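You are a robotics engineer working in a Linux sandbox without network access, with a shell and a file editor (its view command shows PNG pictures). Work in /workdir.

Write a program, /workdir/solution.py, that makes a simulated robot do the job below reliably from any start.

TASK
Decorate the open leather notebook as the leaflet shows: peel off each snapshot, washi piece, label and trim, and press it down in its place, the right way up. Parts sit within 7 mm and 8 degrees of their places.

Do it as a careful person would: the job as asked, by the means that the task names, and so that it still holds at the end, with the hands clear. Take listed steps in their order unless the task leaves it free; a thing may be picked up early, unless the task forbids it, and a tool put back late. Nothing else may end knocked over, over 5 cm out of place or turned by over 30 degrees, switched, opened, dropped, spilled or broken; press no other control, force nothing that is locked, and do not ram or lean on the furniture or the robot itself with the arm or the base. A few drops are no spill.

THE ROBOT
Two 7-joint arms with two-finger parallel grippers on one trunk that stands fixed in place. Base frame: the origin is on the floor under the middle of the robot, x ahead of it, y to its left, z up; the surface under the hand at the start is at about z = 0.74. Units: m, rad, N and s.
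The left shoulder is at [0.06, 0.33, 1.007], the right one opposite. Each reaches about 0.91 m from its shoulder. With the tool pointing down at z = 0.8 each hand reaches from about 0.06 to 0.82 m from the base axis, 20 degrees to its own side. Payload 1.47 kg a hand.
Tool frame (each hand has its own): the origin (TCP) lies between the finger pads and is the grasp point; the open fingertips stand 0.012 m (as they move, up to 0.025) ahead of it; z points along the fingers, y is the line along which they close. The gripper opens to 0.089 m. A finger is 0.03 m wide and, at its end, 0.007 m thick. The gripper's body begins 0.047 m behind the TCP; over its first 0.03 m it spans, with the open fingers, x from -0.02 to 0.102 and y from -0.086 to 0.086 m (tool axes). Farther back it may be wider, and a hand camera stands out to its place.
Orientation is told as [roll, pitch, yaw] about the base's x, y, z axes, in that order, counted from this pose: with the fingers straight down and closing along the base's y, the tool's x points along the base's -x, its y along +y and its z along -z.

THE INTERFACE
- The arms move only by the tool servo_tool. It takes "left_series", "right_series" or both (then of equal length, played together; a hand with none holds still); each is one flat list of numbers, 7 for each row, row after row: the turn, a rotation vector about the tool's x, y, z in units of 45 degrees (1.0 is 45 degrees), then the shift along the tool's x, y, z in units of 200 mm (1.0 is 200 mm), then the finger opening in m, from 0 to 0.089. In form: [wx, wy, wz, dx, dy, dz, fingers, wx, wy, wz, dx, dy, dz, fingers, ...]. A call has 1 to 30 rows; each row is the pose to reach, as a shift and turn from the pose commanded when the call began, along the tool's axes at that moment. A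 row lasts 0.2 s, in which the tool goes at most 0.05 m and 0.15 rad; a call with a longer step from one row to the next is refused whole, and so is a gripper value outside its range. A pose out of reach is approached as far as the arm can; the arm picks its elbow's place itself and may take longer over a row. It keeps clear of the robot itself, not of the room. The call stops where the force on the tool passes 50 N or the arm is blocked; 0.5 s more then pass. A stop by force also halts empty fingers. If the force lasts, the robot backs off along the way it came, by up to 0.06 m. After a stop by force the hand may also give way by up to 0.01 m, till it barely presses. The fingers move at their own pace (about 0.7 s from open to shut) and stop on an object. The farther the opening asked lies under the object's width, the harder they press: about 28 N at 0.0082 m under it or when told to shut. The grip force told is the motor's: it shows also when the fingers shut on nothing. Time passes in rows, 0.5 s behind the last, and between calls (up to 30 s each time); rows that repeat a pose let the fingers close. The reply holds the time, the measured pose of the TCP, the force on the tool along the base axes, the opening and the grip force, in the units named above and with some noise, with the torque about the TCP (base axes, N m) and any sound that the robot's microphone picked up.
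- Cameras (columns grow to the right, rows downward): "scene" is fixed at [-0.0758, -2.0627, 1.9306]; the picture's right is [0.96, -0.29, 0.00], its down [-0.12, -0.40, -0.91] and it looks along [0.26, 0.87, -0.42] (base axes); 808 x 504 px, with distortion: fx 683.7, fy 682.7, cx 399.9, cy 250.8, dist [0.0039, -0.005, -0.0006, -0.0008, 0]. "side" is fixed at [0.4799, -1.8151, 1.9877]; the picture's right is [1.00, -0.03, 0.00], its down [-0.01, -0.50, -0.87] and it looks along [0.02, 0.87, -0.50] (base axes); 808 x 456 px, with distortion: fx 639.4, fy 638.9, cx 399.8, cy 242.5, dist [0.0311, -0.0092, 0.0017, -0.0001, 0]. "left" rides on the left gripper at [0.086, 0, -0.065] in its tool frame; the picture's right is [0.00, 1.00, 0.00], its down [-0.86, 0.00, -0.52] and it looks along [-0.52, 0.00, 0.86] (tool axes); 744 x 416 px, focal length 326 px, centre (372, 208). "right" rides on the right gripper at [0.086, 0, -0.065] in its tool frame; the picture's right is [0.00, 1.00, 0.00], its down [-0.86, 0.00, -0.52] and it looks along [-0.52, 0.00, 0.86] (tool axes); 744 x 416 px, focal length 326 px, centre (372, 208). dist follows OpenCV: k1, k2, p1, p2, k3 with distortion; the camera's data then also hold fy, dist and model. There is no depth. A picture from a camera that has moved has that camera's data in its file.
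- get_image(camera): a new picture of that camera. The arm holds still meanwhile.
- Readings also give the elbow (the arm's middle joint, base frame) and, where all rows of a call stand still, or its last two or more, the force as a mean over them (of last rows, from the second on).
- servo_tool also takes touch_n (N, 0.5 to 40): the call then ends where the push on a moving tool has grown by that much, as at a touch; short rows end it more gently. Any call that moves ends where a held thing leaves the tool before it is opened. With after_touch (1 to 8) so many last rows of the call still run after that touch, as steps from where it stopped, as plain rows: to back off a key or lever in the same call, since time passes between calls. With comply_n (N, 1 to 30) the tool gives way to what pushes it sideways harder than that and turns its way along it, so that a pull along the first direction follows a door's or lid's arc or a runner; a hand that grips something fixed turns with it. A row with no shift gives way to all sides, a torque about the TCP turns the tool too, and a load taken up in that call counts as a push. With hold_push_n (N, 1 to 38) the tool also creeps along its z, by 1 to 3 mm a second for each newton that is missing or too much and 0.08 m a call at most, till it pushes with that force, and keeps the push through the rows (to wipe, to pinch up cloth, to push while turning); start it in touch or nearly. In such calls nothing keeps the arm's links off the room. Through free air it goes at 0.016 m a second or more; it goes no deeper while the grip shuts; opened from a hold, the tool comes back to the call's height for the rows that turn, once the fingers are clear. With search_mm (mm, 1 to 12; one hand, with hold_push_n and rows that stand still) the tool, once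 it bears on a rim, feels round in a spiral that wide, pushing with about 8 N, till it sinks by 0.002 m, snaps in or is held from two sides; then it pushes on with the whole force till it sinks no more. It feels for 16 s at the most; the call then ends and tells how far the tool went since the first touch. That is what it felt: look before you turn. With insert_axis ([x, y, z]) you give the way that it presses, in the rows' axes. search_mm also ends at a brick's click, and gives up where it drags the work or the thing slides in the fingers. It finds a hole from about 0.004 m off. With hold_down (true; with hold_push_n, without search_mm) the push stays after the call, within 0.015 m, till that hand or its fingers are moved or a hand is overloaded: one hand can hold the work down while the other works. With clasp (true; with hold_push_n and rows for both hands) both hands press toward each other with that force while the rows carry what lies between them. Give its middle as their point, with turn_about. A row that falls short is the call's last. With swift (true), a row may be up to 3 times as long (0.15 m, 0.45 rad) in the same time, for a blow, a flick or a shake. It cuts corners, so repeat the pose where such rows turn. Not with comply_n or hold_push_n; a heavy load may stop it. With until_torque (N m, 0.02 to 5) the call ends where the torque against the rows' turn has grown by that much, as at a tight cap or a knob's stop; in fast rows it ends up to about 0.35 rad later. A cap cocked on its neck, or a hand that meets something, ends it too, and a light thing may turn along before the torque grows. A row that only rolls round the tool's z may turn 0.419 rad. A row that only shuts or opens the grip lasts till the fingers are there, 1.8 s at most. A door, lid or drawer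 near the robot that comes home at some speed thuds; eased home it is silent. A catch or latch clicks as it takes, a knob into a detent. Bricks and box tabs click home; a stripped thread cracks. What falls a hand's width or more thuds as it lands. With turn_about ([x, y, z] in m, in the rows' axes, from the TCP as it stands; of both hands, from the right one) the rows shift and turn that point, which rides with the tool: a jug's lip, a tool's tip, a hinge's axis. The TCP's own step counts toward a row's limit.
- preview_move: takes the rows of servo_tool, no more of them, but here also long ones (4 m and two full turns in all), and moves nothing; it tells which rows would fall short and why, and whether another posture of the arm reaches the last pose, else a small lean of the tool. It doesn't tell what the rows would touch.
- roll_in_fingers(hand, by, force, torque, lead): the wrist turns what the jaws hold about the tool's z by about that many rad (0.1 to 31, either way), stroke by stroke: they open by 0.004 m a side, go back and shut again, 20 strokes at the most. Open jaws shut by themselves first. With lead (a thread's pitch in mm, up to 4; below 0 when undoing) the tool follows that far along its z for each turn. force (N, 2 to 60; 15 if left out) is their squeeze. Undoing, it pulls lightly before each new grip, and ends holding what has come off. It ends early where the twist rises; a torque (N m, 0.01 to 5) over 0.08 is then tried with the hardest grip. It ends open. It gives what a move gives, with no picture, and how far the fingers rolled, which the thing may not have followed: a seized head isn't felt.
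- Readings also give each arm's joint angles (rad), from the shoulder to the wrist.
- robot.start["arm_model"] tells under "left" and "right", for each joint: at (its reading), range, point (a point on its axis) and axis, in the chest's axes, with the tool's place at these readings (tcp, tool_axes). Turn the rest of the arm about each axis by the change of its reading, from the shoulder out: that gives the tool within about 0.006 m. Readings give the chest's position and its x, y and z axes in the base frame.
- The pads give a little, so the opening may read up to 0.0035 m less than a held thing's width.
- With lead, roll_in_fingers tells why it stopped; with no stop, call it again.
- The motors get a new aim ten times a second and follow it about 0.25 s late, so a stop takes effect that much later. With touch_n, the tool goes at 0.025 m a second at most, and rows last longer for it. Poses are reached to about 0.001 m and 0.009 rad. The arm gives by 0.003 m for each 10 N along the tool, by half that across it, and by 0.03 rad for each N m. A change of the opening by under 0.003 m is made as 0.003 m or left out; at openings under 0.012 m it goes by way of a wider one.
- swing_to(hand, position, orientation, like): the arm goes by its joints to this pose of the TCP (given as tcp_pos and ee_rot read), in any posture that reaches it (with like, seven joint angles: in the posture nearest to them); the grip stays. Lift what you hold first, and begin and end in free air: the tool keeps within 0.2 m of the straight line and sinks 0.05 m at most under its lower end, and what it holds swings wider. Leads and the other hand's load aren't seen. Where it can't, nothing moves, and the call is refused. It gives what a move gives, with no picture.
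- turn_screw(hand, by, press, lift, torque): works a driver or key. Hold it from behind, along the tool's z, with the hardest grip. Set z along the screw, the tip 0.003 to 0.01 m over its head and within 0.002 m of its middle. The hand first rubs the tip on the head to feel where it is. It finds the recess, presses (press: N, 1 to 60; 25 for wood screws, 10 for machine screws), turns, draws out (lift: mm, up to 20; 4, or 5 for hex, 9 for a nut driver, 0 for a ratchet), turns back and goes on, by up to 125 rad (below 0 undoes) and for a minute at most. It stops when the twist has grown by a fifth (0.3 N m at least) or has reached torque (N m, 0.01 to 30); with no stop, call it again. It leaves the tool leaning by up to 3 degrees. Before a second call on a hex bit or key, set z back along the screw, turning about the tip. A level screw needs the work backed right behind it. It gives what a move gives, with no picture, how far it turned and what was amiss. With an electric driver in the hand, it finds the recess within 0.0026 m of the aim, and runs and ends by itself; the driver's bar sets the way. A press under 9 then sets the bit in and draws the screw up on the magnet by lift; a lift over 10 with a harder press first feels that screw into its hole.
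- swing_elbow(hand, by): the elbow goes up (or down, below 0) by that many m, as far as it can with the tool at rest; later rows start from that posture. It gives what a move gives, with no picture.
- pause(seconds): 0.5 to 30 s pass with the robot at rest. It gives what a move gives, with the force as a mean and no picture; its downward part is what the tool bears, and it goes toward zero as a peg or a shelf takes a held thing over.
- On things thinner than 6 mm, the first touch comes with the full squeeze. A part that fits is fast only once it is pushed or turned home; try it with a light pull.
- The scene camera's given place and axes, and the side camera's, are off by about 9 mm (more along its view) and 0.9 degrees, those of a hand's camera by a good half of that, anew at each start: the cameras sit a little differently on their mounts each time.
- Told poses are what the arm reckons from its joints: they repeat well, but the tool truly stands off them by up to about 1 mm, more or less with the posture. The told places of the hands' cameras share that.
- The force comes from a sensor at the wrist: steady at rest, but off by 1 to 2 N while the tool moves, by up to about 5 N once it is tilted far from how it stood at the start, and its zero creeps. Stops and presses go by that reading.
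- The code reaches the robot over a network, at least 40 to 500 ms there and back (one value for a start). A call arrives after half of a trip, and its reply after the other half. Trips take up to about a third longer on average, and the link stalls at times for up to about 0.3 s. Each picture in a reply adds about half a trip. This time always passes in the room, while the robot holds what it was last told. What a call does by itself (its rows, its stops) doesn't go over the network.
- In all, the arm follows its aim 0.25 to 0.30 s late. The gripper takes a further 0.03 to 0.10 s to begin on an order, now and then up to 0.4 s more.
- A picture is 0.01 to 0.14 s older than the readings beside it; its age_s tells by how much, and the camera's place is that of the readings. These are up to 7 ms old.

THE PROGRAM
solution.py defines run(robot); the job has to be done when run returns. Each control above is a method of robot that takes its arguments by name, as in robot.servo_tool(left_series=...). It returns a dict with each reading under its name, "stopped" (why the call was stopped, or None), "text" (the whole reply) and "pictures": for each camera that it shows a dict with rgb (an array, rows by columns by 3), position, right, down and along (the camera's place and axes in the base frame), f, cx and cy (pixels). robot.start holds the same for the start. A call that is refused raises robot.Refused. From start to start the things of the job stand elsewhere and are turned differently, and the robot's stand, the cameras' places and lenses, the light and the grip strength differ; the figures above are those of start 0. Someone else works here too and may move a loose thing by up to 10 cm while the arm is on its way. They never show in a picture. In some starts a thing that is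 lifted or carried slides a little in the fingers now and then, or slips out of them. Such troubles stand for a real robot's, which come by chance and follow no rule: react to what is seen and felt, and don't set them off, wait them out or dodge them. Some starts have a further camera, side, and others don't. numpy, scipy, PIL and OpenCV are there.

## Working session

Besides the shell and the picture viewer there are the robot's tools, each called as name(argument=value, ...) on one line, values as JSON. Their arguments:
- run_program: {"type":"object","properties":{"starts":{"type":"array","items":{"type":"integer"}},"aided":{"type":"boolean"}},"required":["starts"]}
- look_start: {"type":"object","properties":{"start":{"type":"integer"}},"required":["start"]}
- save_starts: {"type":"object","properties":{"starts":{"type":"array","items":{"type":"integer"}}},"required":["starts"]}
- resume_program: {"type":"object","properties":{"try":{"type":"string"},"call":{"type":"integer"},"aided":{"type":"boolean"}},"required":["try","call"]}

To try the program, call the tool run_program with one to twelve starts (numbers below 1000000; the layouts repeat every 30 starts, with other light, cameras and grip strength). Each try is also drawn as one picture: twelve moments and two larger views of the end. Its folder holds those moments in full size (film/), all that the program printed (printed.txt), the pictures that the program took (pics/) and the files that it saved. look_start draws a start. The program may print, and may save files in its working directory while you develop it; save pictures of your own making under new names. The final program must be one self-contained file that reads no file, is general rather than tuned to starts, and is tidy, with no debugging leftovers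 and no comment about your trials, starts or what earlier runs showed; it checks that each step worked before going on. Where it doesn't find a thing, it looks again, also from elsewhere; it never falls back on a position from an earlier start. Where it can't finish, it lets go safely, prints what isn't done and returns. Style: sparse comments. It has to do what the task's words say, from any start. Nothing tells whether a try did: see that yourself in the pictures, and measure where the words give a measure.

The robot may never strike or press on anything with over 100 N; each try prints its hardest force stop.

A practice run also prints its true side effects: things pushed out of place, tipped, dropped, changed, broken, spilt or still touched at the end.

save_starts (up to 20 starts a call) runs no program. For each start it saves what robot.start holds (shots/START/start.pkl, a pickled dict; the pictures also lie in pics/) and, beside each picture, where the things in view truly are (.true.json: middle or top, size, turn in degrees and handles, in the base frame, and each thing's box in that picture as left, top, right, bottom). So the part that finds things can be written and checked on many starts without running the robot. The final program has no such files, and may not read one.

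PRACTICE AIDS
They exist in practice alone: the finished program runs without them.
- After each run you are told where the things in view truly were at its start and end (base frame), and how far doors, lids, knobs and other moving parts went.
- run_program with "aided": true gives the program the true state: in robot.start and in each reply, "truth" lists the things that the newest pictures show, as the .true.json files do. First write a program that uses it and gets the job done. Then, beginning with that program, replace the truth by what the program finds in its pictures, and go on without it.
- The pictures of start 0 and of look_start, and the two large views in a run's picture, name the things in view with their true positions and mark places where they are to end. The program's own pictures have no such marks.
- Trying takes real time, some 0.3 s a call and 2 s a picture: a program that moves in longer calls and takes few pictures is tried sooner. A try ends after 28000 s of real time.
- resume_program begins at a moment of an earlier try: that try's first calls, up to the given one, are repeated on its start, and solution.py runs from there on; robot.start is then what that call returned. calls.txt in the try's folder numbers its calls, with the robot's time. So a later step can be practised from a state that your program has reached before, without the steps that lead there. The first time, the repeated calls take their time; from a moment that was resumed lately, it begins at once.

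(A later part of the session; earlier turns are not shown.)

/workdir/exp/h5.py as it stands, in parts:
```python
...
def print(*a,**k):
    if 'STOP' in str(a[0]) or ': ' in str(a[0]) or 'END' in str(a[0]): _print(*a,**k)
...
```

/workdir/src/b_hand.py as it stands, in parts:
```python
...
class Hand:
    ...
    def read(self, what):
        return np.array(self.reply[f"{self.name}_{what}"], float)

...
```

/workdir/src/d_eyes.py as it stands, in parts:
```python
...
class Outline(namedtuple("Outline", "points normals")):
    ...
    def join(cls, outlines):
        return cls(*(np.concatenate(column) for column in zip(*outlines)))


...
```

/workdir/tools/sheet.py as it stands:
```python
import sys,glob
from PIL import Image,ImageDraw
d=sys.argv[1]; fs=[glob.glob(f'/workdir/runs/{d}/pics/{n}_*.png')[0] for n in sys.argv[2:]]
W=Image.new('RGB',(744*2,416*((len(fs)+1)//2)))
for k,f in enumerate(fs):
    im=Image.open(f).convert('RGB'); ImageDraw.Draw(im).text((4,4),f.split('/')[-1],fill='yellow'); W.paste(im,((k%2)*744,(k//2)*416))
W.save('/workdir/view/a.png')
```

```bash
cd /workdir && python3 tools/sheet.py 095_start138 453 479 485 497 509 521 && cp view/a.png view/b.png; python3 tools/sheet.py 095_start134 450 471 479 487 509 525; python3 - <<'E'
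import re
for s,(a,b) in {'138':(395,435),'134':(395,440),'144':(175,250)}.items():
    L=open(f'/workdir/runs/095_start{s}/calls.txt').read().split('\n')
    n=0; out=[]
    for l in L:
        p=l.split()
        if len(p)<4: continue
        if p[3]=='get_image': n+=1
        if a<=int(p[0])<=b: out.append(f"{p[0]}:{p[1]}{'' if p[3]=='servo_tool' else p[3][:3]}"+(f'#{n}' if p[3]=='get_image' else ''))
    print(s,' '.join(out))
E
```

```text
138 395:730.6 396:732.4 397:733.7 398:738.9 399:739.9 400:741.4 401:742.7 402:745.5swi 403:749.6swi 404:750.5 405:753.7swi 406:756.9swi 407:757.8 408:757.9get#63 409:758.2get#64 410:764.0swi 411:768.0swi 412:768.9 413:770.2 414:770.3get#65 415:770.5get#66 416:775.8swi 417:782.1 418:782.2pre 419:783.1 420:783.3get#67 421:785.3 422:786.5 423:787.6 424:788.5 425:789.4 426:792.3swi 427:795.6swi 428:796.4 429:798.6swi 430:802.7swi 431:803.5 432:803.7get#68 433:803.9get#69 434:807.2 435:811.3swi
134 395:699.1 396:701.8swi 397:705.0swi 398:705.9 399:706.0get#61 400:706.1get#62 401:709.1 402:710.7 403:710.8get#63 404:710.9get#64 405:716.0swi 406:719.0swi 407:720.6swi 408:722.0 409:722.1pre 410:722.9 411:723.0get#65 412:725.0 413:727.4 414:730.0 415:732.9 416:733.7 417:734.9 418:735.0get#66 419:736.9 420:738.5 421:739.5 422:741.0swi 423:744.3swi 424:745.1 425:747.1swi 426:751.1swi 427:751.9 428:752.0get#67 429:752.2get#68 430:755.3 431:756.9 432:757.0get#69 433:757.1get#70 434:763.6swi 435:766.6swi 436:769.9swi 437:771.3 438:771.4pre 439:771.5get#71 440:772.8
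144 175:333.7 176:333.9get#31 177:335.9 178:336.8 179:340.1 180:340.2get#32 181:341.9 182:345.2 183:346.9 184:347.0get#33 185:349.2 186:352.5 187:352.7get#34 188:354.2 189:357.6 190:359.2 191:359.4get#35 192:361.6 193:364.9 194:365.0get#36 195:369.1 196:371.2 197:372.6 198:374.4 199:375.8 200:377.1 201:377.2get#37 202:379.3 203:381.8 204:384.6 205:387.3 206:390.0 207:393.1 208:395.8 209:396.9 210:398.4 211:398.5get#38 212:402.5 213:404.8 214:404.9pre 215:405.1get#39 216:406.5 217:407.8 218:410.9 219:414.0 220:415.1 221:417.4 222:418.9 223:422.9 224:423.0get#40 225:425.0 226:428.1 227:428.3get#41 228:431.7 229:433.8 230:435.2 231:436.5 232:438.0 233:439.5 234:441.4swi 235:445.5swi 236:446.4 237:448.5swi 238:451.9swi 239:452.8 240:453.0get#42 241:453.2get#43 242:456.3 243:457.4 244:457.6get#44 245:457.8get#45 246:463.0swi 247:467.0swi 248:468.9swi 249:469.9 250:470.0pre
```

View /workdir/view/b.png

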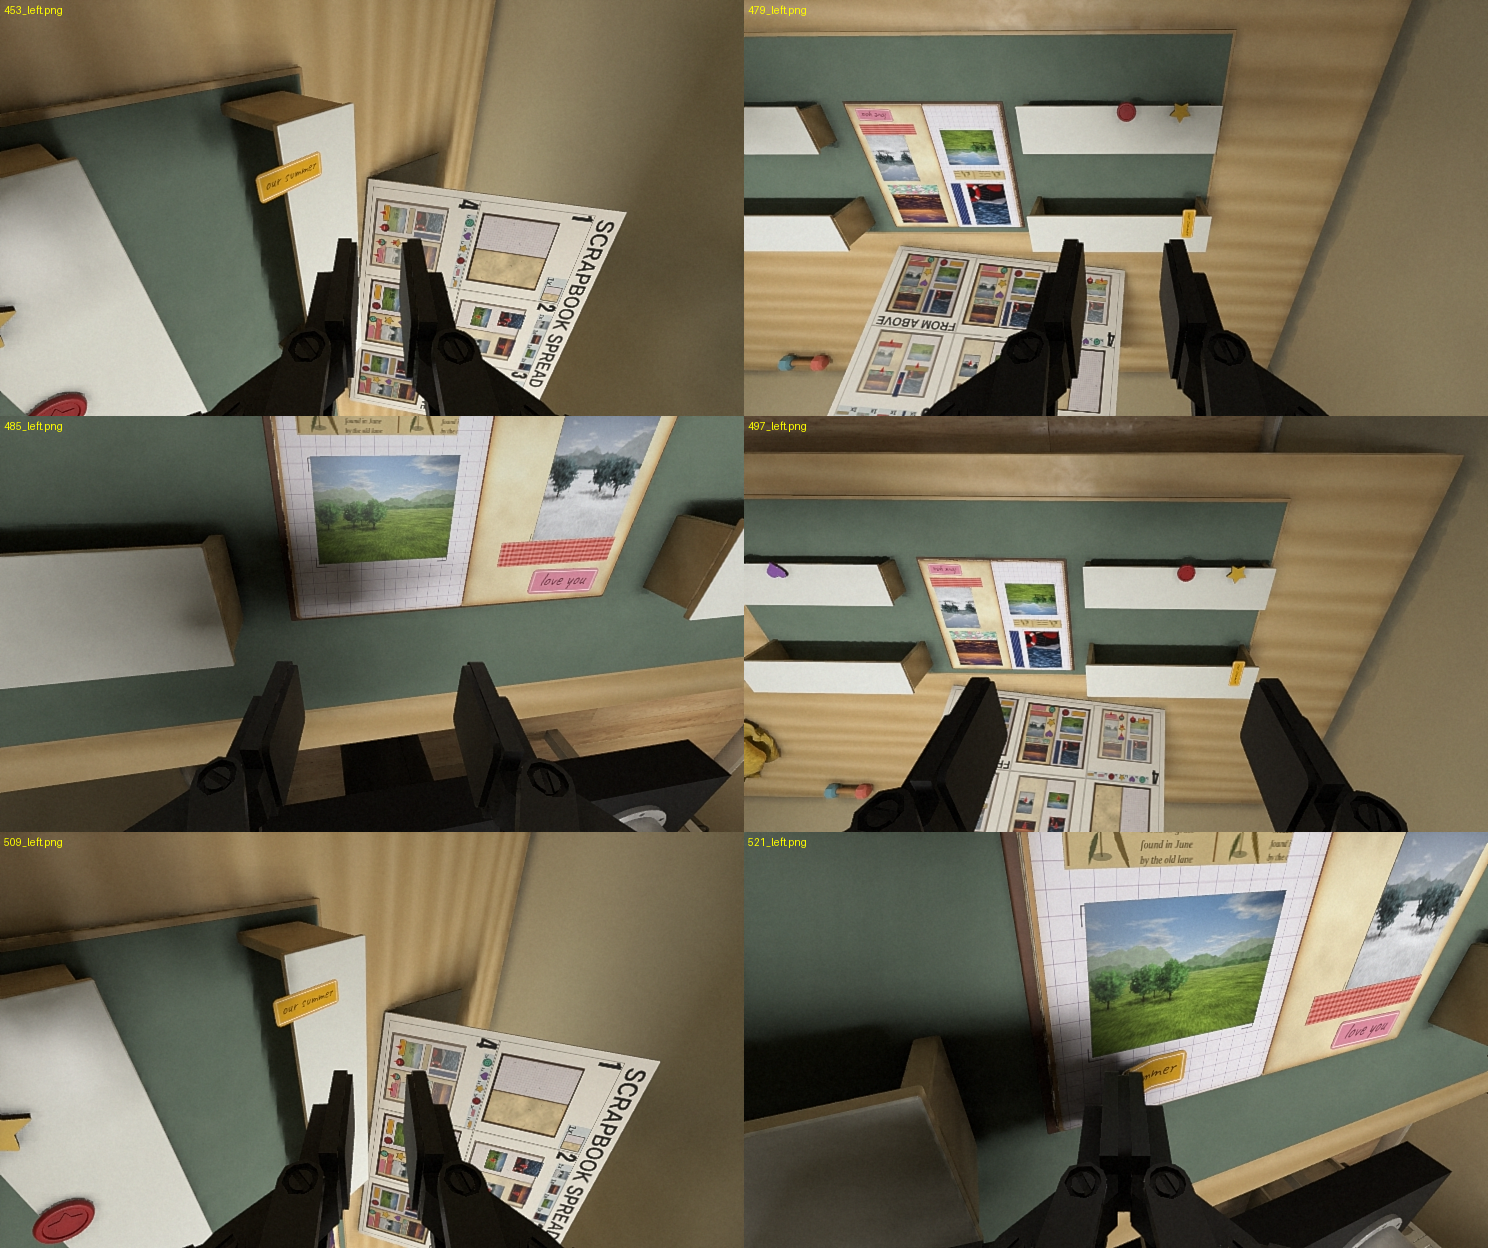

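View /workdir/view/a.png

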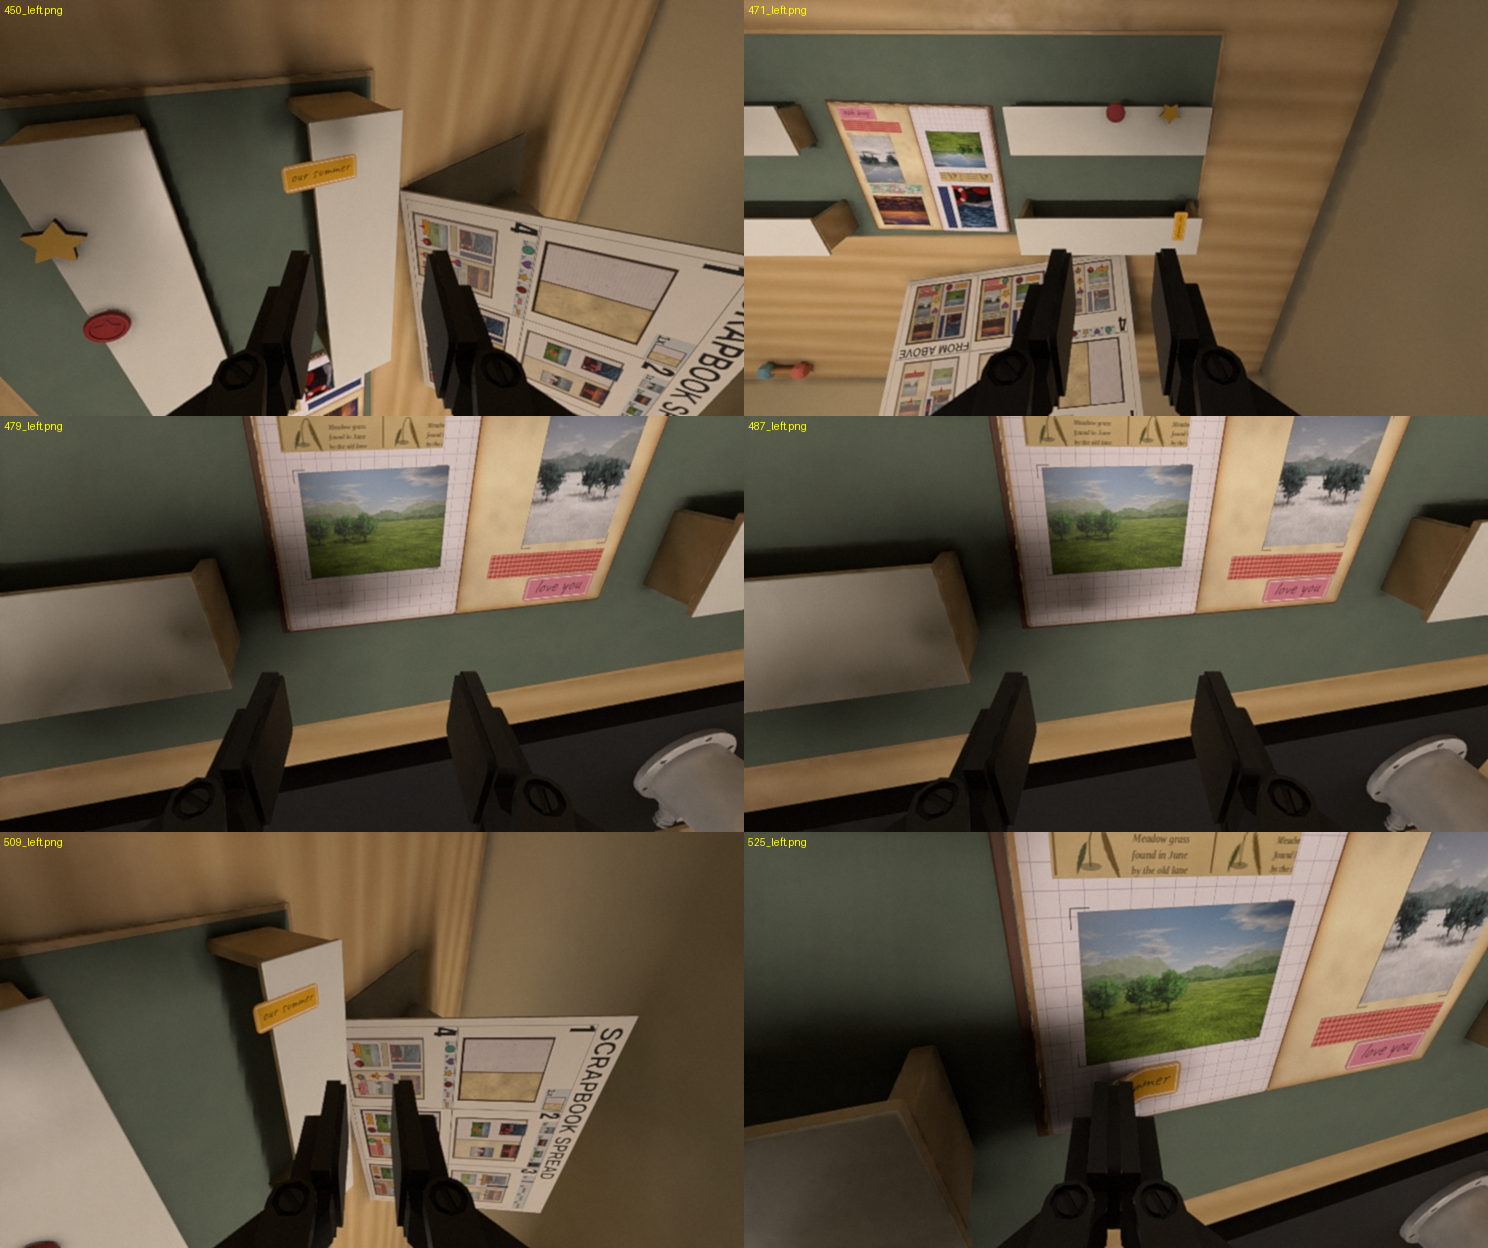

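```bash
cd /workdir && wc -l src/*.py solution.py && cat src/a_head.py src/b_hand.py
```

```text
    42 src/a_head.py
   248 src/b_hand.py
    34 src/c_parts.py
   304 src/d_eyes.py
    77 src/e_sheet.py
   431 src/f_job.py
  1136 solution.py
  2272 total
"""Decorates the open notebook as the leaflet shows, with the hand cameras as eyes."""
from collections import namedtuple
from contextlib import suppress

import cv2
import numpy as np
from scipy.ndimage import gaussian_filter1d, label, median_filter
from scipy.optimize import least_squares, linear_sum_assignment
from scipy.spatial.transform import Rotation

UP = np.array([0.0, 0.0, 1.0])
MM = 0.001


class Trouble(Exception):
    pass


class Slipped(Trouble):
    pass


class Missing(Trouble):
    pass


def turn(axis, degrees):
    return Rotation.from_euler(axis, degrees, degrees=True).as_matrix()


class Frame(namedtuple("Frame", "origin yaw")):
    """A level frame: its origin in the base frame, and its turn in degrees."""

    def at(self, x=0.0, y=0.0, z=0.0):
        return self.origin + turn("z", self.yaw) @ np.array([x, y, z])

    def moved(self, x=0.0, y=0.0, z=0.0, yaw=0.0):
        return Frame(self.at(x, y, z), self.yaw + yaw)

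    def local(self, point):
        return (point - self.origin) @ turn("z", self.yaw)


# ---------------------------------------------------------------- hands

DOWN = np.diag([-1.0, 1.0, -1.0])
CAMERA_PLACE = np.array([0.086, 0.0, -0.065])
CAMERA_AXES = np.array([[0, 1, 0], [-0.857, 0, -0.515], [-0.515, 0, 0.857]]).T
# Hulls round a finger and its links, from the middle of the fingertip's inner edge.
FINGER = [[(x * MM, y * MM, z * MM) for x, z, out in sections for x in (x, -x) for y in (-2.5, out)]
          for sections in ([(17, 3, 10), (17, -50, 18)], [(20, -35, 22), (24, -70, 48)])]
READY = [0.37, -0.39, 0.0, 2.27, 0.0, 1.26, 0.37]
PARKED = [0.0, -0.24, 0.0, 1.27, 0.0, 2.11, 0.0]
MAST = (-0.10, 0.0)    # the robot's own, between its arms
CLEAR = 0.93           # a height at which the hand passes over all of the kit


def tip_ahead(width):
    """How far the fingertips stand ahead of the TCP; the fingers swing on links."""
    return np.sqrt(0.055 ** 2 - (width / 2 - 0.009) ** 2) - 0.030


class Pose(namedtuple("Pose", "tcp yaw lean pitch width")):
    """Tool pose: lean tilts the fingers in their closing plane."""

    @property
    def axes(self):
        return turn("xyz", [self.lean, self.pitch, self.yaw]) @ DOWN

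    def shifted(self, by):
        return self._replace(tcp=self.tcp + by)


def tips_at(point, yaw, lean=0.0, width=0.0, side=0):
    """The pose with the point between the fingertips or, with side, at the edge of one of them."""
    pose = Pose(point, yaw, lean, 0.0, width)
    return pose.shifted(pose.axes @ (0, side * width / 2, -tip_ahead(width)))


def pave(last, poses, step, turn_step):
    """The way through the poses, in small steps."""
    rows = []
    for pose in poses:
        pose = pose._replace(yaw=last.yaw + (pose.yaw - last.yaw + 180) % 360 - 180)
        swing = np.linalg.norm(np.subtract(pose[1:4], last[1:4]))
        count = int(max(1, np.ceil(np.linalg.norm(pose.tcp - last.tcp) / step), np.ceil(swing / turn_step)))
        for k in range(1, count + 1):
            rows.append(Pose(*(a + (b - a) * k / count for a, b in zip(last[:4], pose[:4])), pose.width))
        last = pose
    return rows


class Arm:
    """Kinematics for many postures at once. An arm's ease is 1 with room all round, and below 0 when cramped."""

    def __init__(self, start, name):
        model, chest = start["arm_model"][name], np.array(start["chest axes"])
        self.at, self.limits = np.array(model["at"]), np.array(model["range"]).T
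        self.points = start["chest position"] + np.array([*model["point"], model["tcp"]]) @ chest
        self.axes, self.tool = np.array(model["axis"]) @ chest, (np.array(model["tool_axes"]) @ chest).T
        self.shoulders = self.points[0] * [[1, 1, 1], [1, -1, 1]]
        self.elbow_room = self.shoulders[:, 1].max() + 0.015

    def chain(self, joints):
        tool, points, axes = np.eye(3)[None], [np.tile(self.points[0], (len(joints), 1))], []
        for k, axis in enumerate(self.axes):
            tool = tool @ Rotation.from_rotvec(np.outer(joints[:, k] - self.at[k], axis)).as_matrix()
            axes.append(tool @ axis)
            points.append(points[-1] + tool @ (self.points[k + 1] - self.points[k]))
        return np.stack(points, 1), np.stack(axes, 1), tool @ self.tool

    def pose(self, joints, width=0.0):
        points, _, tool = self.chain(np.array([joints]))
        lean, pitch, yaw = Rotation.from_matrix(tool[0] @ DOWN).as_euler("xyz", degrees=True)
        return Pose(points[0, 7], yaw, lean, pitch, width)

    def approach(self, joints, pose, steps):
        """Moves the joints as little as it can, as the robot does. Returns them with their ease."""
        aim = pose.axes
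        for _ in range(steps):
            points, axes, tool = self.chain(joints)
            miss = np.c_[pose.tcp - points[:, 7], 0.3 * Rotation.from_matrix(aim @ tool.transpose(0, 2, 1)).as_rotvec()]
            rates = np.concatenate([np.cross(axes, points[:, 7:] - points[:, :7]), 0.3 * axes], 2)
            gram = rates.transpose(0, 2, 1) @ rates
            change = (rates @ np.linalg.solve(gram + 1e-4 * np.eye(6), miss[..., None]))[..., 0]
            joints = np.clip(joints + change / np.abs(2 * change).max(1, initial=1)[:, None], *self.limits)
        heel, elbow = points[:, 7] - 0.27 * tool[:, :, 2], points[:, 2:4]
        forearm = np.linspace(points[:, 2], points[:, 5], 7, axis=1)
        return joints, np.min([
            np.minimum(1, 2 - np.linalg.norm(miss, axis=1) / (2 * MM)),
            (np.minimum(joints - self.limits[0], self.limits[1] - joints).min(1) - 0.17) / 0.4,
            np.sqrt(np.abs(np.linalg.eigvalsh(gram)[:, 0])) / 0.07,
            (np.linalg.norm(heel[:, None] - self.shoulders, axis=2).min(1) - 0.13) / 0.07,
            (np.linalg.norm(forearm[..., :2] - MAST, axis=2).min(1) - 0.08) / 0.06,
            (self.elbow_room - elbow[..., 1].max(1)) / 0.03,
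            (elbow[..., 2].min(1) - CLEAR - 0.03) / 0.08], 0)

    def ease(self, joints, poses):
        least = np.ones(len(joints))
        for pose in pave(poses[0], poses, 0.04, 12):
            before, (joints, ease) = joints, self.approach(joints, pose, 3)
            least = np.min([least, ease, 2 - np.abs(joints - before).max(1) / 0.3], 0)
        return least

    def postures(self, route):
        """Joint angles at the first pose of the route, the best first, and the route's ease from each."""
        seeds = READY + np.random.default_rng(0).uniform(-1, 1, (120, 7)) * [1.3, 0.8, 1.2, 0.7, 1.5, 0.7, 3.0]
        joints, ease = self.approach(seeds, route[0], 20)
        strain = 0.03 * np.linalg.norm((joints - READY) * [1, 1, 3, 1, 3, 1, 1], axis=1)
        few = np.argsort(strain - ease)[:50]
        ease = self.ease(joints[few], route)
        order = np.argsort(strain[few] - ease)
        return joints[few[order]], ease[order]

    def best_ease(self, route):
        return self.postures(route)[1][0]


class Hand:
    def __init__(self, robot, name):
        self.robot, self.name, self.arm = robot, name, Arm(robot.start, name)
        self.sign = 1 if name == "left" else -1
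        self.mount = np.zeros(6)
        self.reply = robot.start
        self.pose = Pose(None, 0.0, 0.0, 0.0, min(self.read("grip_width"), 0.089))
        self.resync()

    def read(self, what):
        return np.array(self.reply[f"{self.name}_{what}"], float)

    def resync(self):
        lean, pitch, yaw = np.degrees(self.read("ee_rot"))
        self.pose = Pose(self.read("tcp_pos"), yaw, lean, pitch, self.pose.width)

    def tip_height(self):
        return self.read("tcp_pos")[2] + tip_ahead(self.read("grip_width")) * self.pose.axes[2, 2]

    def holds(self):
        return self.read("grip_width") > self.pose.width + 0.15 * MM and self.read("gripper_force") > 5

    def check_hold(self):
        if not self.holds():
            raise Slipped("it is not between the fingers")

    def series(self, rows):
        numbers, axes = [], self.pose.axes
        for row in rows:
            numbers += [*Rotation.from_matrix(axes.T @ row.axes).as_rotvec() / (np.pi / 4),
                        *(row.tcp - self.pose.tcp) @ axes / 0.2, row.width]
        return {f"{self.name}_series": [float(x) for x in numbers]}

    def reaches(self, poses):
        try:
            return "fall short" not in self.robot.preview_move(**self.series(pave(self.pose, poses, 1.0, 80.0)))["text"]
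        except self.robot.Refused:
            return False

    def play(self, *poses, step=5 * MM):
        """Goes through the poses; the tool may be held back by what it presses on."""
        rows = pave(self.pose, poses, step, 6.5)
        while rows:
            batch, rows = rows[:30], rows[30:]
            self.servo(**self.series(batch))
            self.pose = batch[-1]

    def move(self, *poses, step=0.035, within=0.015):
        """Goes through free air, and makes up for what the arm missed of the last pose."""
        for _ in range(3):
            self.play(*poses, step=step)
            self.resync()
            poses, step = poses[-1:], min(step, 0.01)
            twist = np.degrees(Rotation.from_matrix(poses[0].axes @ self.pose.axes.T).magnitude())
            if np.linalg.norm(poses[0].tcp - self.pose.tcp) < within and twist < 1.5 + within / 0.01:
                return
        raise Trouble(f"the {self.name} hand does not reach its aim")

    def servo(self, **order):
        self.reply = self.robot.servo_tool(**order)
        if self.reply["stopped"]:
            self.resync()
            kind = Slipped if "left the tool" in self.reply["stopped"] else Trouble
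            raise kind(f"the {self.name} hand was stopped: {self.reply['stopped']}")

    def let_slip(self, *poses):
        """Plays on if the part leaves the fingers early."""
        try:
            self.play(*poses)
        except Slipped:
            self.play(*poses[-2:])

    def feel(self, depth, force, step=1.5 * MM):
        """Goes straight down by at most depth. Returns whether it touched something."""
        start, rows = self.pose, pave(self.pose, [self.pose.shifted(-depth * UP)], max(step, depth / 29), 6.5)
        self.reply = self.robot.servo_tool(**self.series(rows), touch_n=force)
        stopped = self.reply["stopped"]
        if stopped and "as was asked" not in stopped:
            self.resync()
            raise Trouble(f"the {self.name} hand fell short: {stopped}")
        self.pose = start.shifted((self.read("tcp_pos")[2] - start.tcp[2]) * UP) if stopped else rows[-1]
        return bool(stopped)

    def wiggle(self, degrees):
        rolls = [degrees] * 4 + [-degrees] * 5 + [0] * 2
        series = [x for roll in rolls for x in (0, 0, roll / 45, 0, 0, 0, self.pose.width)]
        self.servo(**{f"{self.name}_series": series})

    def rise(self, height):
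        if self.pose.tcp[2] < height:
            self.play(self.pose.shifted((height - self.pose.tcp[2]) * UP), step=0.035)
            self.resync()

    def hop(self, joints):
        pose = self.arm.pose(joints)
        angles = np.radians([pose.lean, pose.pitch, pose.yaw])
        try:
            self.reply = self.robot.swing_to(hand=self.name, position=pose.tcp.tolist(), orientation=angles.tolist(),
                                             like=joints.tolist())
        except self.robot.Refused:
            return False
        self.resync()
        return True

    def swing(self, joints):
        """Goes toward a posture by the joints, in hops if the robot finds no way in one. Returns whether it got there."""
        for _ in range(4):
            here = self.read("joint angles")
            share = next((share for share in (1, 0.7, 0.45, 0.25, 0.1) if self.hop(here + share * (joints - here))), 0)
            if share in (0, 1):
                break
        return share == 1

    def begin(self, route, within=0.015):
        """Goes to the first pose of a route, in a posture that lasts for all of it."""
        if np.linalg.norm(route[0].tcp - self.pose.tcp) > 0.15:
            self.rise(CLEAR)
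        ease = self.arm.ease(self.read("joint angles")[None], [self.pose, *route])[0]
        if ease < 0.6:
            postures, eases = self.arm.postures(route)
            if eases[0] > ease + 0.15:
                self.rise(CLEAR)
                self.swing(READY)
                if not any(self.hop(joints) for joints in postures[eases > min(eases[0], 0.7) - 0.2][:8]):
                    self.swing(postures[0])
        self.move(route[0], within=within)

    def park(self):
        if np.abs(self.read("joint angles") - PARKED).max() > 0.3:
            self.rise(CLEAR)
            if not self.swing(PARKED):
                self.move(self.arm.pose(PARKED, self.pose.width), within=0.1)
```

```bash
cd /workdir && cat src/c_parts.py src/d_eyes.py
```

```text
# ---------------------------------------------------------------- the kit and the leaflet's plan

TRIM = 5 * MM          # thickness of the trims
BOOK = 13 * MM         # height of the pages over the board
PAGES_HALF = (105 * MM, 110 * MM)
SHELF_HALF = (32.5 * MM, 135 * MM)
HALF_PERIOD = {"seal": 36, "star": 36, "heart": 180, "button": 45}    # degrees; a trim's look repeats with its turn
ROUND = ("seal", "button")
SHELVES = [(x * MM, y * MM, z * MM) for x, z in [(-78.5, 34), (72.5, 66)] for y in (280, -280)]

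Part = namedtuple("Part", "name shape colour length width x y turn")
PLAN = [Part(name, shape, colour, *(v * MM for v in figures), turned) for name, shape, colour, *figures, turned in [
    ("snow snapshot", "paper", (160, 168, 175), 76, 58, -23.7, -67.8, 0),
    ("sunset snapshot", "paper", (135, 88, 82), 56, 78, 67.1, -55.0, 0),
    ("meadow snapshot", "paper", (135, 160, 130), 56, 78, -41.3, 55.4, 0),
    ("lake snapshot", "paper", (65, 72, 92), 80, 60, 57.4, 62.4, 0),
    ("teal washi", "paper", (183, 188, 184), 80, 16, 26.8, -54.7, -90),
    ("beige washi", "paper", (196, 175, 125), 80, 16, 2.4, 58.3, -90),
    ("blue washi", "paper", (70, 78, 125), 80, 16, 58.1, 16.9, 0),
    ("red washi", "paper", (210, 125, 115), 80, 16, -71.5, -59.8, -90),
    ("pink label", "paper", (215, 145, 168), 50, 18, -93.2, -72.8, -90),
    ("yellow label", "paper", (215, 165, 50), 50, 18, -86.1, 73.2, -90),
    ("wax seal", "seal", (160, 60, 62), 25, 25, -86.4, 25.7, 0),
    ("gold star", "star", (205, 165, 65), 26, 27, -43.4, -19.6, 0),
    ("purple heart", "heart", (155, 110, 178), 23, 26, -4.4, -19.5, 0),
    ("mint button", "button", (115, 185, 168), 22, 22, -91.6, -24.3, 0),
]]


def overhang(part):
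    """How far a part stands out over the front of its shelf."""
    return 22 * MM if part.shape == "paper" else 4 * MM


# ---------------------------------------------------------------- seeing

class Outline(namedtuple("Outline", "points normals")):
    """Points along level edges, with the outward normal at each."""

    @classmethod
    def round(cls, corners, spacing, z=0.0):
        corners = np.c_[corners, np.full(len(corners), z)]
        points, normals = [], []
        for a, b in zip(corners, np.roll(corners, -1, 0)):
            length = np.linalg.norm(b - a)
            count = max(1, round(length / spacing))
            points += [a + (b - a) * (k + 0.5) / count for k in range(count)]
            normals += [np.cross(b - a, UP) / length] * count
        return cls(np.array(points), np.array(normals))

    @classmethod
    def box(cls, x0, x1, y0, y1, spacing, z=0.0):
        return cls.round([(x0, y0), (x1, y0), (x1, y1), (x0, y1)], spacing, z)

    @classmethod
    def join(cls, outlines):
        return cls(*(np.concatenate(column) for column in zip(*outlines)))


class Picture:
    def __init__(self, hand, data, opening):
        self.hand, self.f, self.centre = hand, data["f"], np.array([data["cx"], data["cy"]])
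        self.told = np.array(data["position"]), np.array([data["right"], data["down"], data["along"]]).T
        self.rgb = data["rgb"].astype(np.float32)
        fingers = np.zeros(self.rgb.shape[:2], np.uint8)
        for side in (1, -1):
            for section in FINGER:
                corners = [(x, side * (opening / 2 + y), tip_ahead(opening) + z) for x, y, z in section]
                pixels = self.pixels((np.array(corners) - CAMERA_PLACE) @ CAMERA_AXES, hand.mount)
                cv2.fillConvexPoly(fingers, cv2.convexHull(pixels.astype(np.int32)), 1)
        self.rgb[fingers > 0] = np.nan

    def pixels(self, told_points, mount):
        local = (told_points - mount[:3]) @ Rotation.from_rotvec(mount[3:]).as_matrix()
        return self.centre + self.f * local[..., :2] / np.maximum(local[..., 2:], 0.01)

    def project(self, points):
        return self.pixels((points - self.told[0]) @ self.told[1], self.hand.mount)

    def cast(self, pixels, height, mount):
        """Where the pixels' rays meet a level plane."""
        eye = self.told[0] + self.told[1] @ mount[:3]
        axes = self.told[1] @ Rotation.from_rotvec(mount[3:]).as_matrix()
        rays = np.c_[(pixels - self.centre) / self.f, np.ones(len(pixels))] @ axes.T
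        return eye + rays * ((height - eye[2]) / rays[:, 2:])

    def sample(self, points):
        """Colours at a grid of points; NaN where they are hidden or out of the picture."""
        pixels = (self.project(points) - 0.5).astype(np.float32)
        return cv2.remap(self.rgb, pixels, None, cv2.INTER_LINEAR, borderValue=(np.nan,) * 3)

    def plan(self, frame, half, pixel):
        x, y = np.mgrid[-half[0]:half[0] + 1, -half[1]:half[1] + 1] * pixel
        return self.sample(frame.origin + np.stack([x, y, 0 * x], -1) @ turn("z", frame.yaw).T)

    def edges(self, outline, clear, frame, reach, tone_of):
        """The pixels of the steepest fall in tone across the outline, their points, and the normals of all in sight."""
        points, normals = frame.origin + outline.points @ turn("z", frame.yaw).T, outline.normals @ turn("z", frame.yaw).T
        stretch = np.linalg.norm(self.project(points + MM * normals) - self.project(points), axis=1) / MM
        offsets = np.arange(-reach - 2, reach + 2.1, 0.5) / stretch[:, None]
        tone = tone_of(self.sample(points[:, None] + offsets[..., None] * normals[:, None]))
        fall = gaussian_filter1d(-np.gradient(tone, axis=1), 1.2, axis=1)
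        rows, at = np.arange(len(points)), 2 + np.argmax(np.nan_to_num(fall[:, 2:-2]), axis=1)
        before, peak, after = (fall[rows, at + k] for k in (-1, 0, 1))
        in_sight = clear & np.isfinite(fall).all(1)
        good = in_sight & (peak > 0.04 * tone[rows, at]) & (peak > before) & (peak > after)
        shift = 0.25 * (before - after)[good] / (before - 2 * peak + after)[good] / stretch[good]
        found = points[good] + (offsets[rows, at][good] + shift)[:, None] * normals[good]
        weight = np.minimum(stretch[good, None], 1.6 / MM)
        return self.project(found), Outline(outline.points[good], outline.normals[good] * weight), outline.normals[in_sight]


Match = namedtuple("Match", "frame score")
Fit = namedtuple("Fit", "frame score support")
FINE = 0.5 * MM        # pixel of a close look
SHEET_SEEN = 0.25      # least scores of what is really there
TRIM_SEEN = 0.9
PRINT_SEEN = 0.35
HELD_PRINT_SEEN = 0.42
BOOK_SEEN = 0.44
RIM_SEEN = 0.55
BOOK_OUTLINE = Outline.box(-0.105, 0.105, -0.110, 0.110, 0.01)
PAGE_RIMS = Outline.join([Outline.box(-0.1056, 0.105, y0, y1, 3 * MM) for y0, y1 in [(-0.110, -0.0002), (0.0002, 0.110)]])
COVER_RIM = Outline.box(-0.1086, 0.1077, -0.1144, 0.1144, 3 * MM, -5 * MM)
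SHELF_OUTLINE = Outline.join([Outline.box(x - SHELF_HALF[0], x + SHELF_HALF[0], y - SHELF_HALF[1], y + SHELF_HALF[1], 0.025, z)
                              for x, y, z in SHELVES])


def ring(radii, count):
    t = np.linspace(0, 2 * np.pi, count, endpoint=False)
    return np.c_[np.cos(t), np.sin(t)] * np.resize(radii, (count, 1))


def outline_of(part):
    if part.shape == "paper":
        return Outline.box(-part.length / 2, part.length / 2, -part.width / 2, part.width / 2, 4 * MM)
    corners = ring([2, 1], 10) if part.shape == "star" else ring(1, 30)
    if part.shape == "heart":
        t = np.arctan2(corners[:, 1], corners[:, 0])
        corners = np.c_[13 * np.cos(t) - 5 * np.cos(2 * t) - 2 * np.cos(3 * t) - np.cos(4 * t), np.sin(t) ** 3]
    corners = ((corners - corners.min(0)) / np.ptp(corners, axis=0) - 0.5) * (part.length, part.width)
    return Outline.round(corners, 3 * MM, TRIM)


def around(degrees, step):
    return np.arange(-degrees, degrees + step / 2, step)


def soften(step, knee=0.15):
    return step / (np.abs(step) + knee)


def brighter(step):
    return soften(step.mean(-1))


def different(step):
    return soften(np.sqrt((step ** 2).mean(-1)))


def contrast_of(part):
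    """A trim also has more of its hue than what it lies on, even in the shade."""
    hue = np.log(part.colour) - np.log(part.colour).mean()
    if part.shape == "paper":
        return different
    return lambda step: different(step) + soften(step @ hue / np.linalg.norm(hue), 0.05)


def unlikeness(seen, colour, slack=0.1):
    """How far two colours lie apart, with little weight on how bright they are."""
    ratio = np.log((seen + 20) / (np.array(colour) + 20))
    return 2 * np.maximum(ratio.std(-1) - slack, 0) + 0.15 * np.maximum(np.abs(ratio.mean(-1)) - 3 * slack, 0)


def search(pictures, outline, guess, reach, turns, pixel, contrast=brighter, colour=None, in_sight=0.4):
    """The level shift and turn from the guess at which the outline shows best in the pictures."""
    steps = np.ceil(np.ones(2) * reach / pixel).astype(int)
    rim = int(np.linalg.norm(outline.points[:, :2], axis=1).max() / pixel) + 4
    size, best = 2 * steps + 1, Match(guess, -np.inf)
    plans = {z: [picture.plan(guess.moved(z=z), steps + rim, pixel) for picture in pictures]
             for z in set(outline.points[:, 2])}
    tones = np.array(plans[outline.points[0, 2]]).mean(-1)
    white = np.percentile(np.r_[tones[tones > 0], 50], 90)

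    def window(plan, cell):
        i, j = rim + np.round(cell[:2]).astype(int)
        return plan[i:i + size[0], j:j + size[1]]

    for yaw in turns:
        total, seen, inside = np.zeros(size), np.zeros(size), np.zeros((*size, 3))
        for z, point, normal in zip(outline.points[:, 2], *(column @ turn("z", yaw).T for column in outline)):
            for plan in plans[z]:
                inner, outer = (window(plan, point / pixel + side * 1.4 * normal) for side in (-1, 1))
                value = contrast((inner - outer) / (inner + outer + 30))
                visible = np.isfinite(value)
                total += np.where(visible, value, 0)
                seen += visible
                if colour:
                    inside += np.nan_to_num(window(plan, 0.6 * point / pixel)) * visible[..., None]
        score = total / np.maximum(seen, in_sight * len(outline.points))
        if colour:
            score -= unlikeness(inside / np.maximum(seen, 1)[..., None] * 230 / white, colour)
        at = np.unravel_index(np.argmax(score), score.shape)
        if score[at] > best.score:
            best = Match(guess.moved(*(at - steps) * pixel, yaw=yaw), score[at])
    return best


def read_turn(picture, part, frame):
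    """A round trim shows its turn only by dark marks: its holes, or the near flanks of its raised star."""
    holes = np.c_[ring(3.4 * MM, 8)[1::2], np.zeros(4)]
    marks = Outline(holes + TRIM * UP, holes / (1.7 * MM))
    if part.shape == "seal":
        marks = Outline.round(ring([7.2 * MM, 3.7 * MM], 10), FINE, TRIM)
    shifts = np.array([[frame.at(x * MM, y * MM)] for x in around(1, 0.25) for y in around(1, 0.25)])

    def darkness(yaw):
        points, normals = (column @ turn("z", frame.yaw + yaw).T for column in marks)
        weights = (normals @ (picture.told[0] - frame.origin)).clip(0) if part.shape == "seal" else np.ones(4)
        inner, mark, outer = (np.log(picture.sample(shifts + points + side * MM * normals) @ (0.6, 0.3, 0.1) + 10) for side in (-1, 0, 1))
        return (np.nan_to_num(0.7 * inner + 0.3 * outer - mark) @ weights).max() / np.linalg.norm(weights)

    yaw = max(around(HALF_PERIOD[part.shape], 1), key=darkness)
    return yaw if abs(yaw) > 5 else 0


def pinpoint(picture, part, guess):
    """The frame of a trim, or of a sheet on its shelf, in a picture from close by; or None."""
    outline, turning = outline_of(part), part.shape not in ROUND
    sought = outline
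    if part.shape == "paper":
        front = [(overhang(part) - part.length / 2, np.sign(y) * part.width / 2 + y * MM, 0) for y in (-6, -3, 3, 6)]
        sought = Outline.join([outline, Outline(np.array(front), np.array([(-1.0, 0, 0)] * 4))])
    rough = search([picture], sought, guess, 16 * MM, around(24 * turning, 2), MM, contrast_of(part), part.colour)
    if rough.score > (SHEET_SEEN if part.shape == "paper" else TRIM_SEEN):
        frame = search([picture], outline, rough.frame, 2 * MM, around(2 * turning, 0.5), FINE, contrast_of(part)).frame
        return frame if turning else frame.moved(yaw=read_turn(picture, part, frame))


def detail(plan):
    """The print without the shading, and where it is in sight."""
    tone, seen = np.nan_to_num(np.log(plan + 20)), np.isfinite(plan).astype(np.float32)
    fine, coarse = (cv2.GaussianBlur(tone, (0, 0), blur) / (cv2.GaussianBlur(seen, (0, 0), blur) + 1e-6) for blur in (1, 6))
    return (fine - coarse) * seen, seen


def portray(picture, part, frame):
    """How a sheet will look on a pale page."""
    half = np.array([part.length, part.width]) / 2 / FINE
    white = np.nanpercentile(picture.plan(frame, (half + 16).astype(int), FINE).mean(-1), 95)
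    sheet = picture.plan(frame, (half - 1).astype(int), FINE)
    return detail(np.pad(sheet, ((5, 5), (5, 5), (0, 0)), constant_values=0.85 * white))[0]


def recognise(picture, portrait, guess, least=PRINT_SEEN):
    """The frame at which a portrait shows in a picture from close by, or None. A small print says little of its turn."""
    steps, matches = round(18 * MM / FINE), {}
    for yaw in around(16, 1):
        plan, seen = detail(picture.plan(guess.moved(yaw=yaw), np.array(portrait.shape[:2]) // 2 + steps, FINE))
        both, found, sought = (cv2.matchTemplate(a, b, cv2.TM_CCORR) for a, b in
                               [(plan, portrait), (plan ** 2, np.ones_like(portrait)), (seen, portrait ** 2)])
        score = both / np.sqrt(found.clip(1e-3) * sought.clip(max(sought[steps, steps], 1e-3)))
        at = np.unravel_index(np.argmax(score), score.shape)
        matches[yaw] = Match(guess.moved(yaw=yaw).moved(*(np.array(at) - steps) * FINE), score[at])
    match = matches[max(matches, key=lambda yaw: matches[yaw].score - 0.01 * abs(yaw))]
    if match.score > least:
        return match.frame


def find_rims(picture, book, reach):
    """Where the notebook's side faces the camera, it blurs the rim of the pages, but that of the red-brown cover shows."""
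    eye = book.local(picture.told[0])
    page, cover = (((eye - rim.points) * rim.normals).sum(1) / eye[2] for rim in (PAGE_RIMS, COVER_RIM))
    clear = (page < 0) | (np.abs(PAGE_RIMS.points[:, 1]) < MM)
    return [picture.edges(PAGE_RIMS, clear, book, reach, lambda rgb: rgb.mean(-1)),
            picture.edges(COVER_RIM, cover > -0.3, book, reach, lambda rgb: ((rgb[..., 0] + 10) / (rgb[..., 1] + 10)) ** 2)]


def fit_pages(pictures, starts, calibrate=False):
    """Fits the notebook to the rims of its pages; to calibrate, also the camera's seat on its mount."""
    hand, book = pictures[0].hand, starts[0]
    spread = np.array([10, 10, 2, 0.5] + [2.5, 2.5, 2.5, 4.5, 4.5, 4.5] * calibrate)
    for reach in (4, 6, 4, 3) if calibrate else (5, 3):
        found = [(picture, *edges) for picture, start in zip(pictures, starts) for edges in find_rims(picture, start, reach)]

        def unpack(v):
            return book.moved(*v[:2] * MM, yaw=v[2]), v[4:] * MM if calibrate else hand.mount

        def misses(v):
            frame, mount = unpack(v)
            gaps = [((frame.local(picture.cast(pixels, frame.origin[2] + rim.points[:, 2:], mount)) - rim.points) * rim.normals).sum(1)
                    for picture, pixels, rim, _ in found]
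            return np.r_[0.7 * np.arcsinh((np.concatenate(gaps) - v[3]) / 0.7), v / spread]

        solution = least_squares(misses, np.r_[np.zeros(4), hand.mount / MM][:len(spread)])
        book, hand.mount = unpack(solution.x)
        starts = [book] * len(pictures)
    fitting = np.abs(solution.fun[:-len(spread)]) < 0.8
    support = np.count_nonzero(np.concatenate([rim.normals for _, _, rim, _ in found])[fitting, :2], axis=0)
    in_sight = np.count_nonzero(np.concatenate([normals for *_, normals in found])[:, :2], axis=0)
    # A shift along one pair of rims shows only at the other pair.
    score = min(support.sum() / max(40, in_sight.sum()), 1.7 * ((support + 6) / (in_sight + 8)).min())
    return Fit(book, score, support.sum())


def shelf_items(pictures, shelf):
    """What lies on a white shelf: the middle of its front end, how far back it reaches, its width and its colour."""
    pixel, margin = 1.5 * MM, 3
    picture = min(pictures, key=lambda p: np.linalg.norm(p.told[0] - shelf.origin))
    plan = picture.plan(shelf, (round(SHELF_HALF[0] / pixel), round(SHELF_HALF[1] / pixel) - 2), pixel)[margin:] + 10
    # Towards the back, each part ends in a sharp step up to white; a shadow fades out.
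    steps = (plan[3:] / plan[:-3]).max(-1) > 1.18
    runs, count = label(median_filter(steps.any(0), 3))
    for columns in (np.flatnonzero(runs == k + 1) for k in range(count)):
        back = int(np.percentile([np.flatnonzero(np.r_[True, column])[-1] for column in steps.T[columns]], 70))
        middle = plan[:, columns[len(columns) // 4:len(columns) - len(columns) // 4]]
        colour = 240 * middle[:max(back - 2, 1)].mean((0, 1)) / np.nan_to_num(middle, nan=1).max(0).mean(0) - 10
        yield (shelf.moved(-SHELF_HALF[0], (columns.mean() - len(runs) // 2) * pixel),
               (back + margin - 1) * pixel, len(columns) * pixel, np.nan_to_num(colour))


def find_board(pictures, book):
    rough = search(pictures, SHELF_OUTLINE, book, 0.12, around(21, 1.5), 4 * MM).frame
    return search(pictures, SHELF_OUTLINE, rough, 6 * MM, around(1, 0.25), 1.5 * MM).frame


def sort_out(pictures, board, parts):
    """The frames of those parts that lie on the shelves."""
    items = [item for shelf in SHELVES for item in shelf_items(pictures, board.moved(*shelf))]
    costs = np.zeros((len(parts), len(items)))
    for i, part in enumerate(parts):
        for j, (_, back, width, colour) in enumerate(items):
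            costs[i, j] = (abs(back - part.length + overhang(part)) / 0.04 + abs(width - part.width) / 0.03 +
                           unlikeness(colour, part.colour, slack=0))
    return {parts[i]: items[j][0].moved(parts[i].length / 2 - overhang(parts[i]))
            for i, j in zip(*linear_sum_assignment(costs.clip(max=1.0))) if costs[i, j] < 1.0}
```

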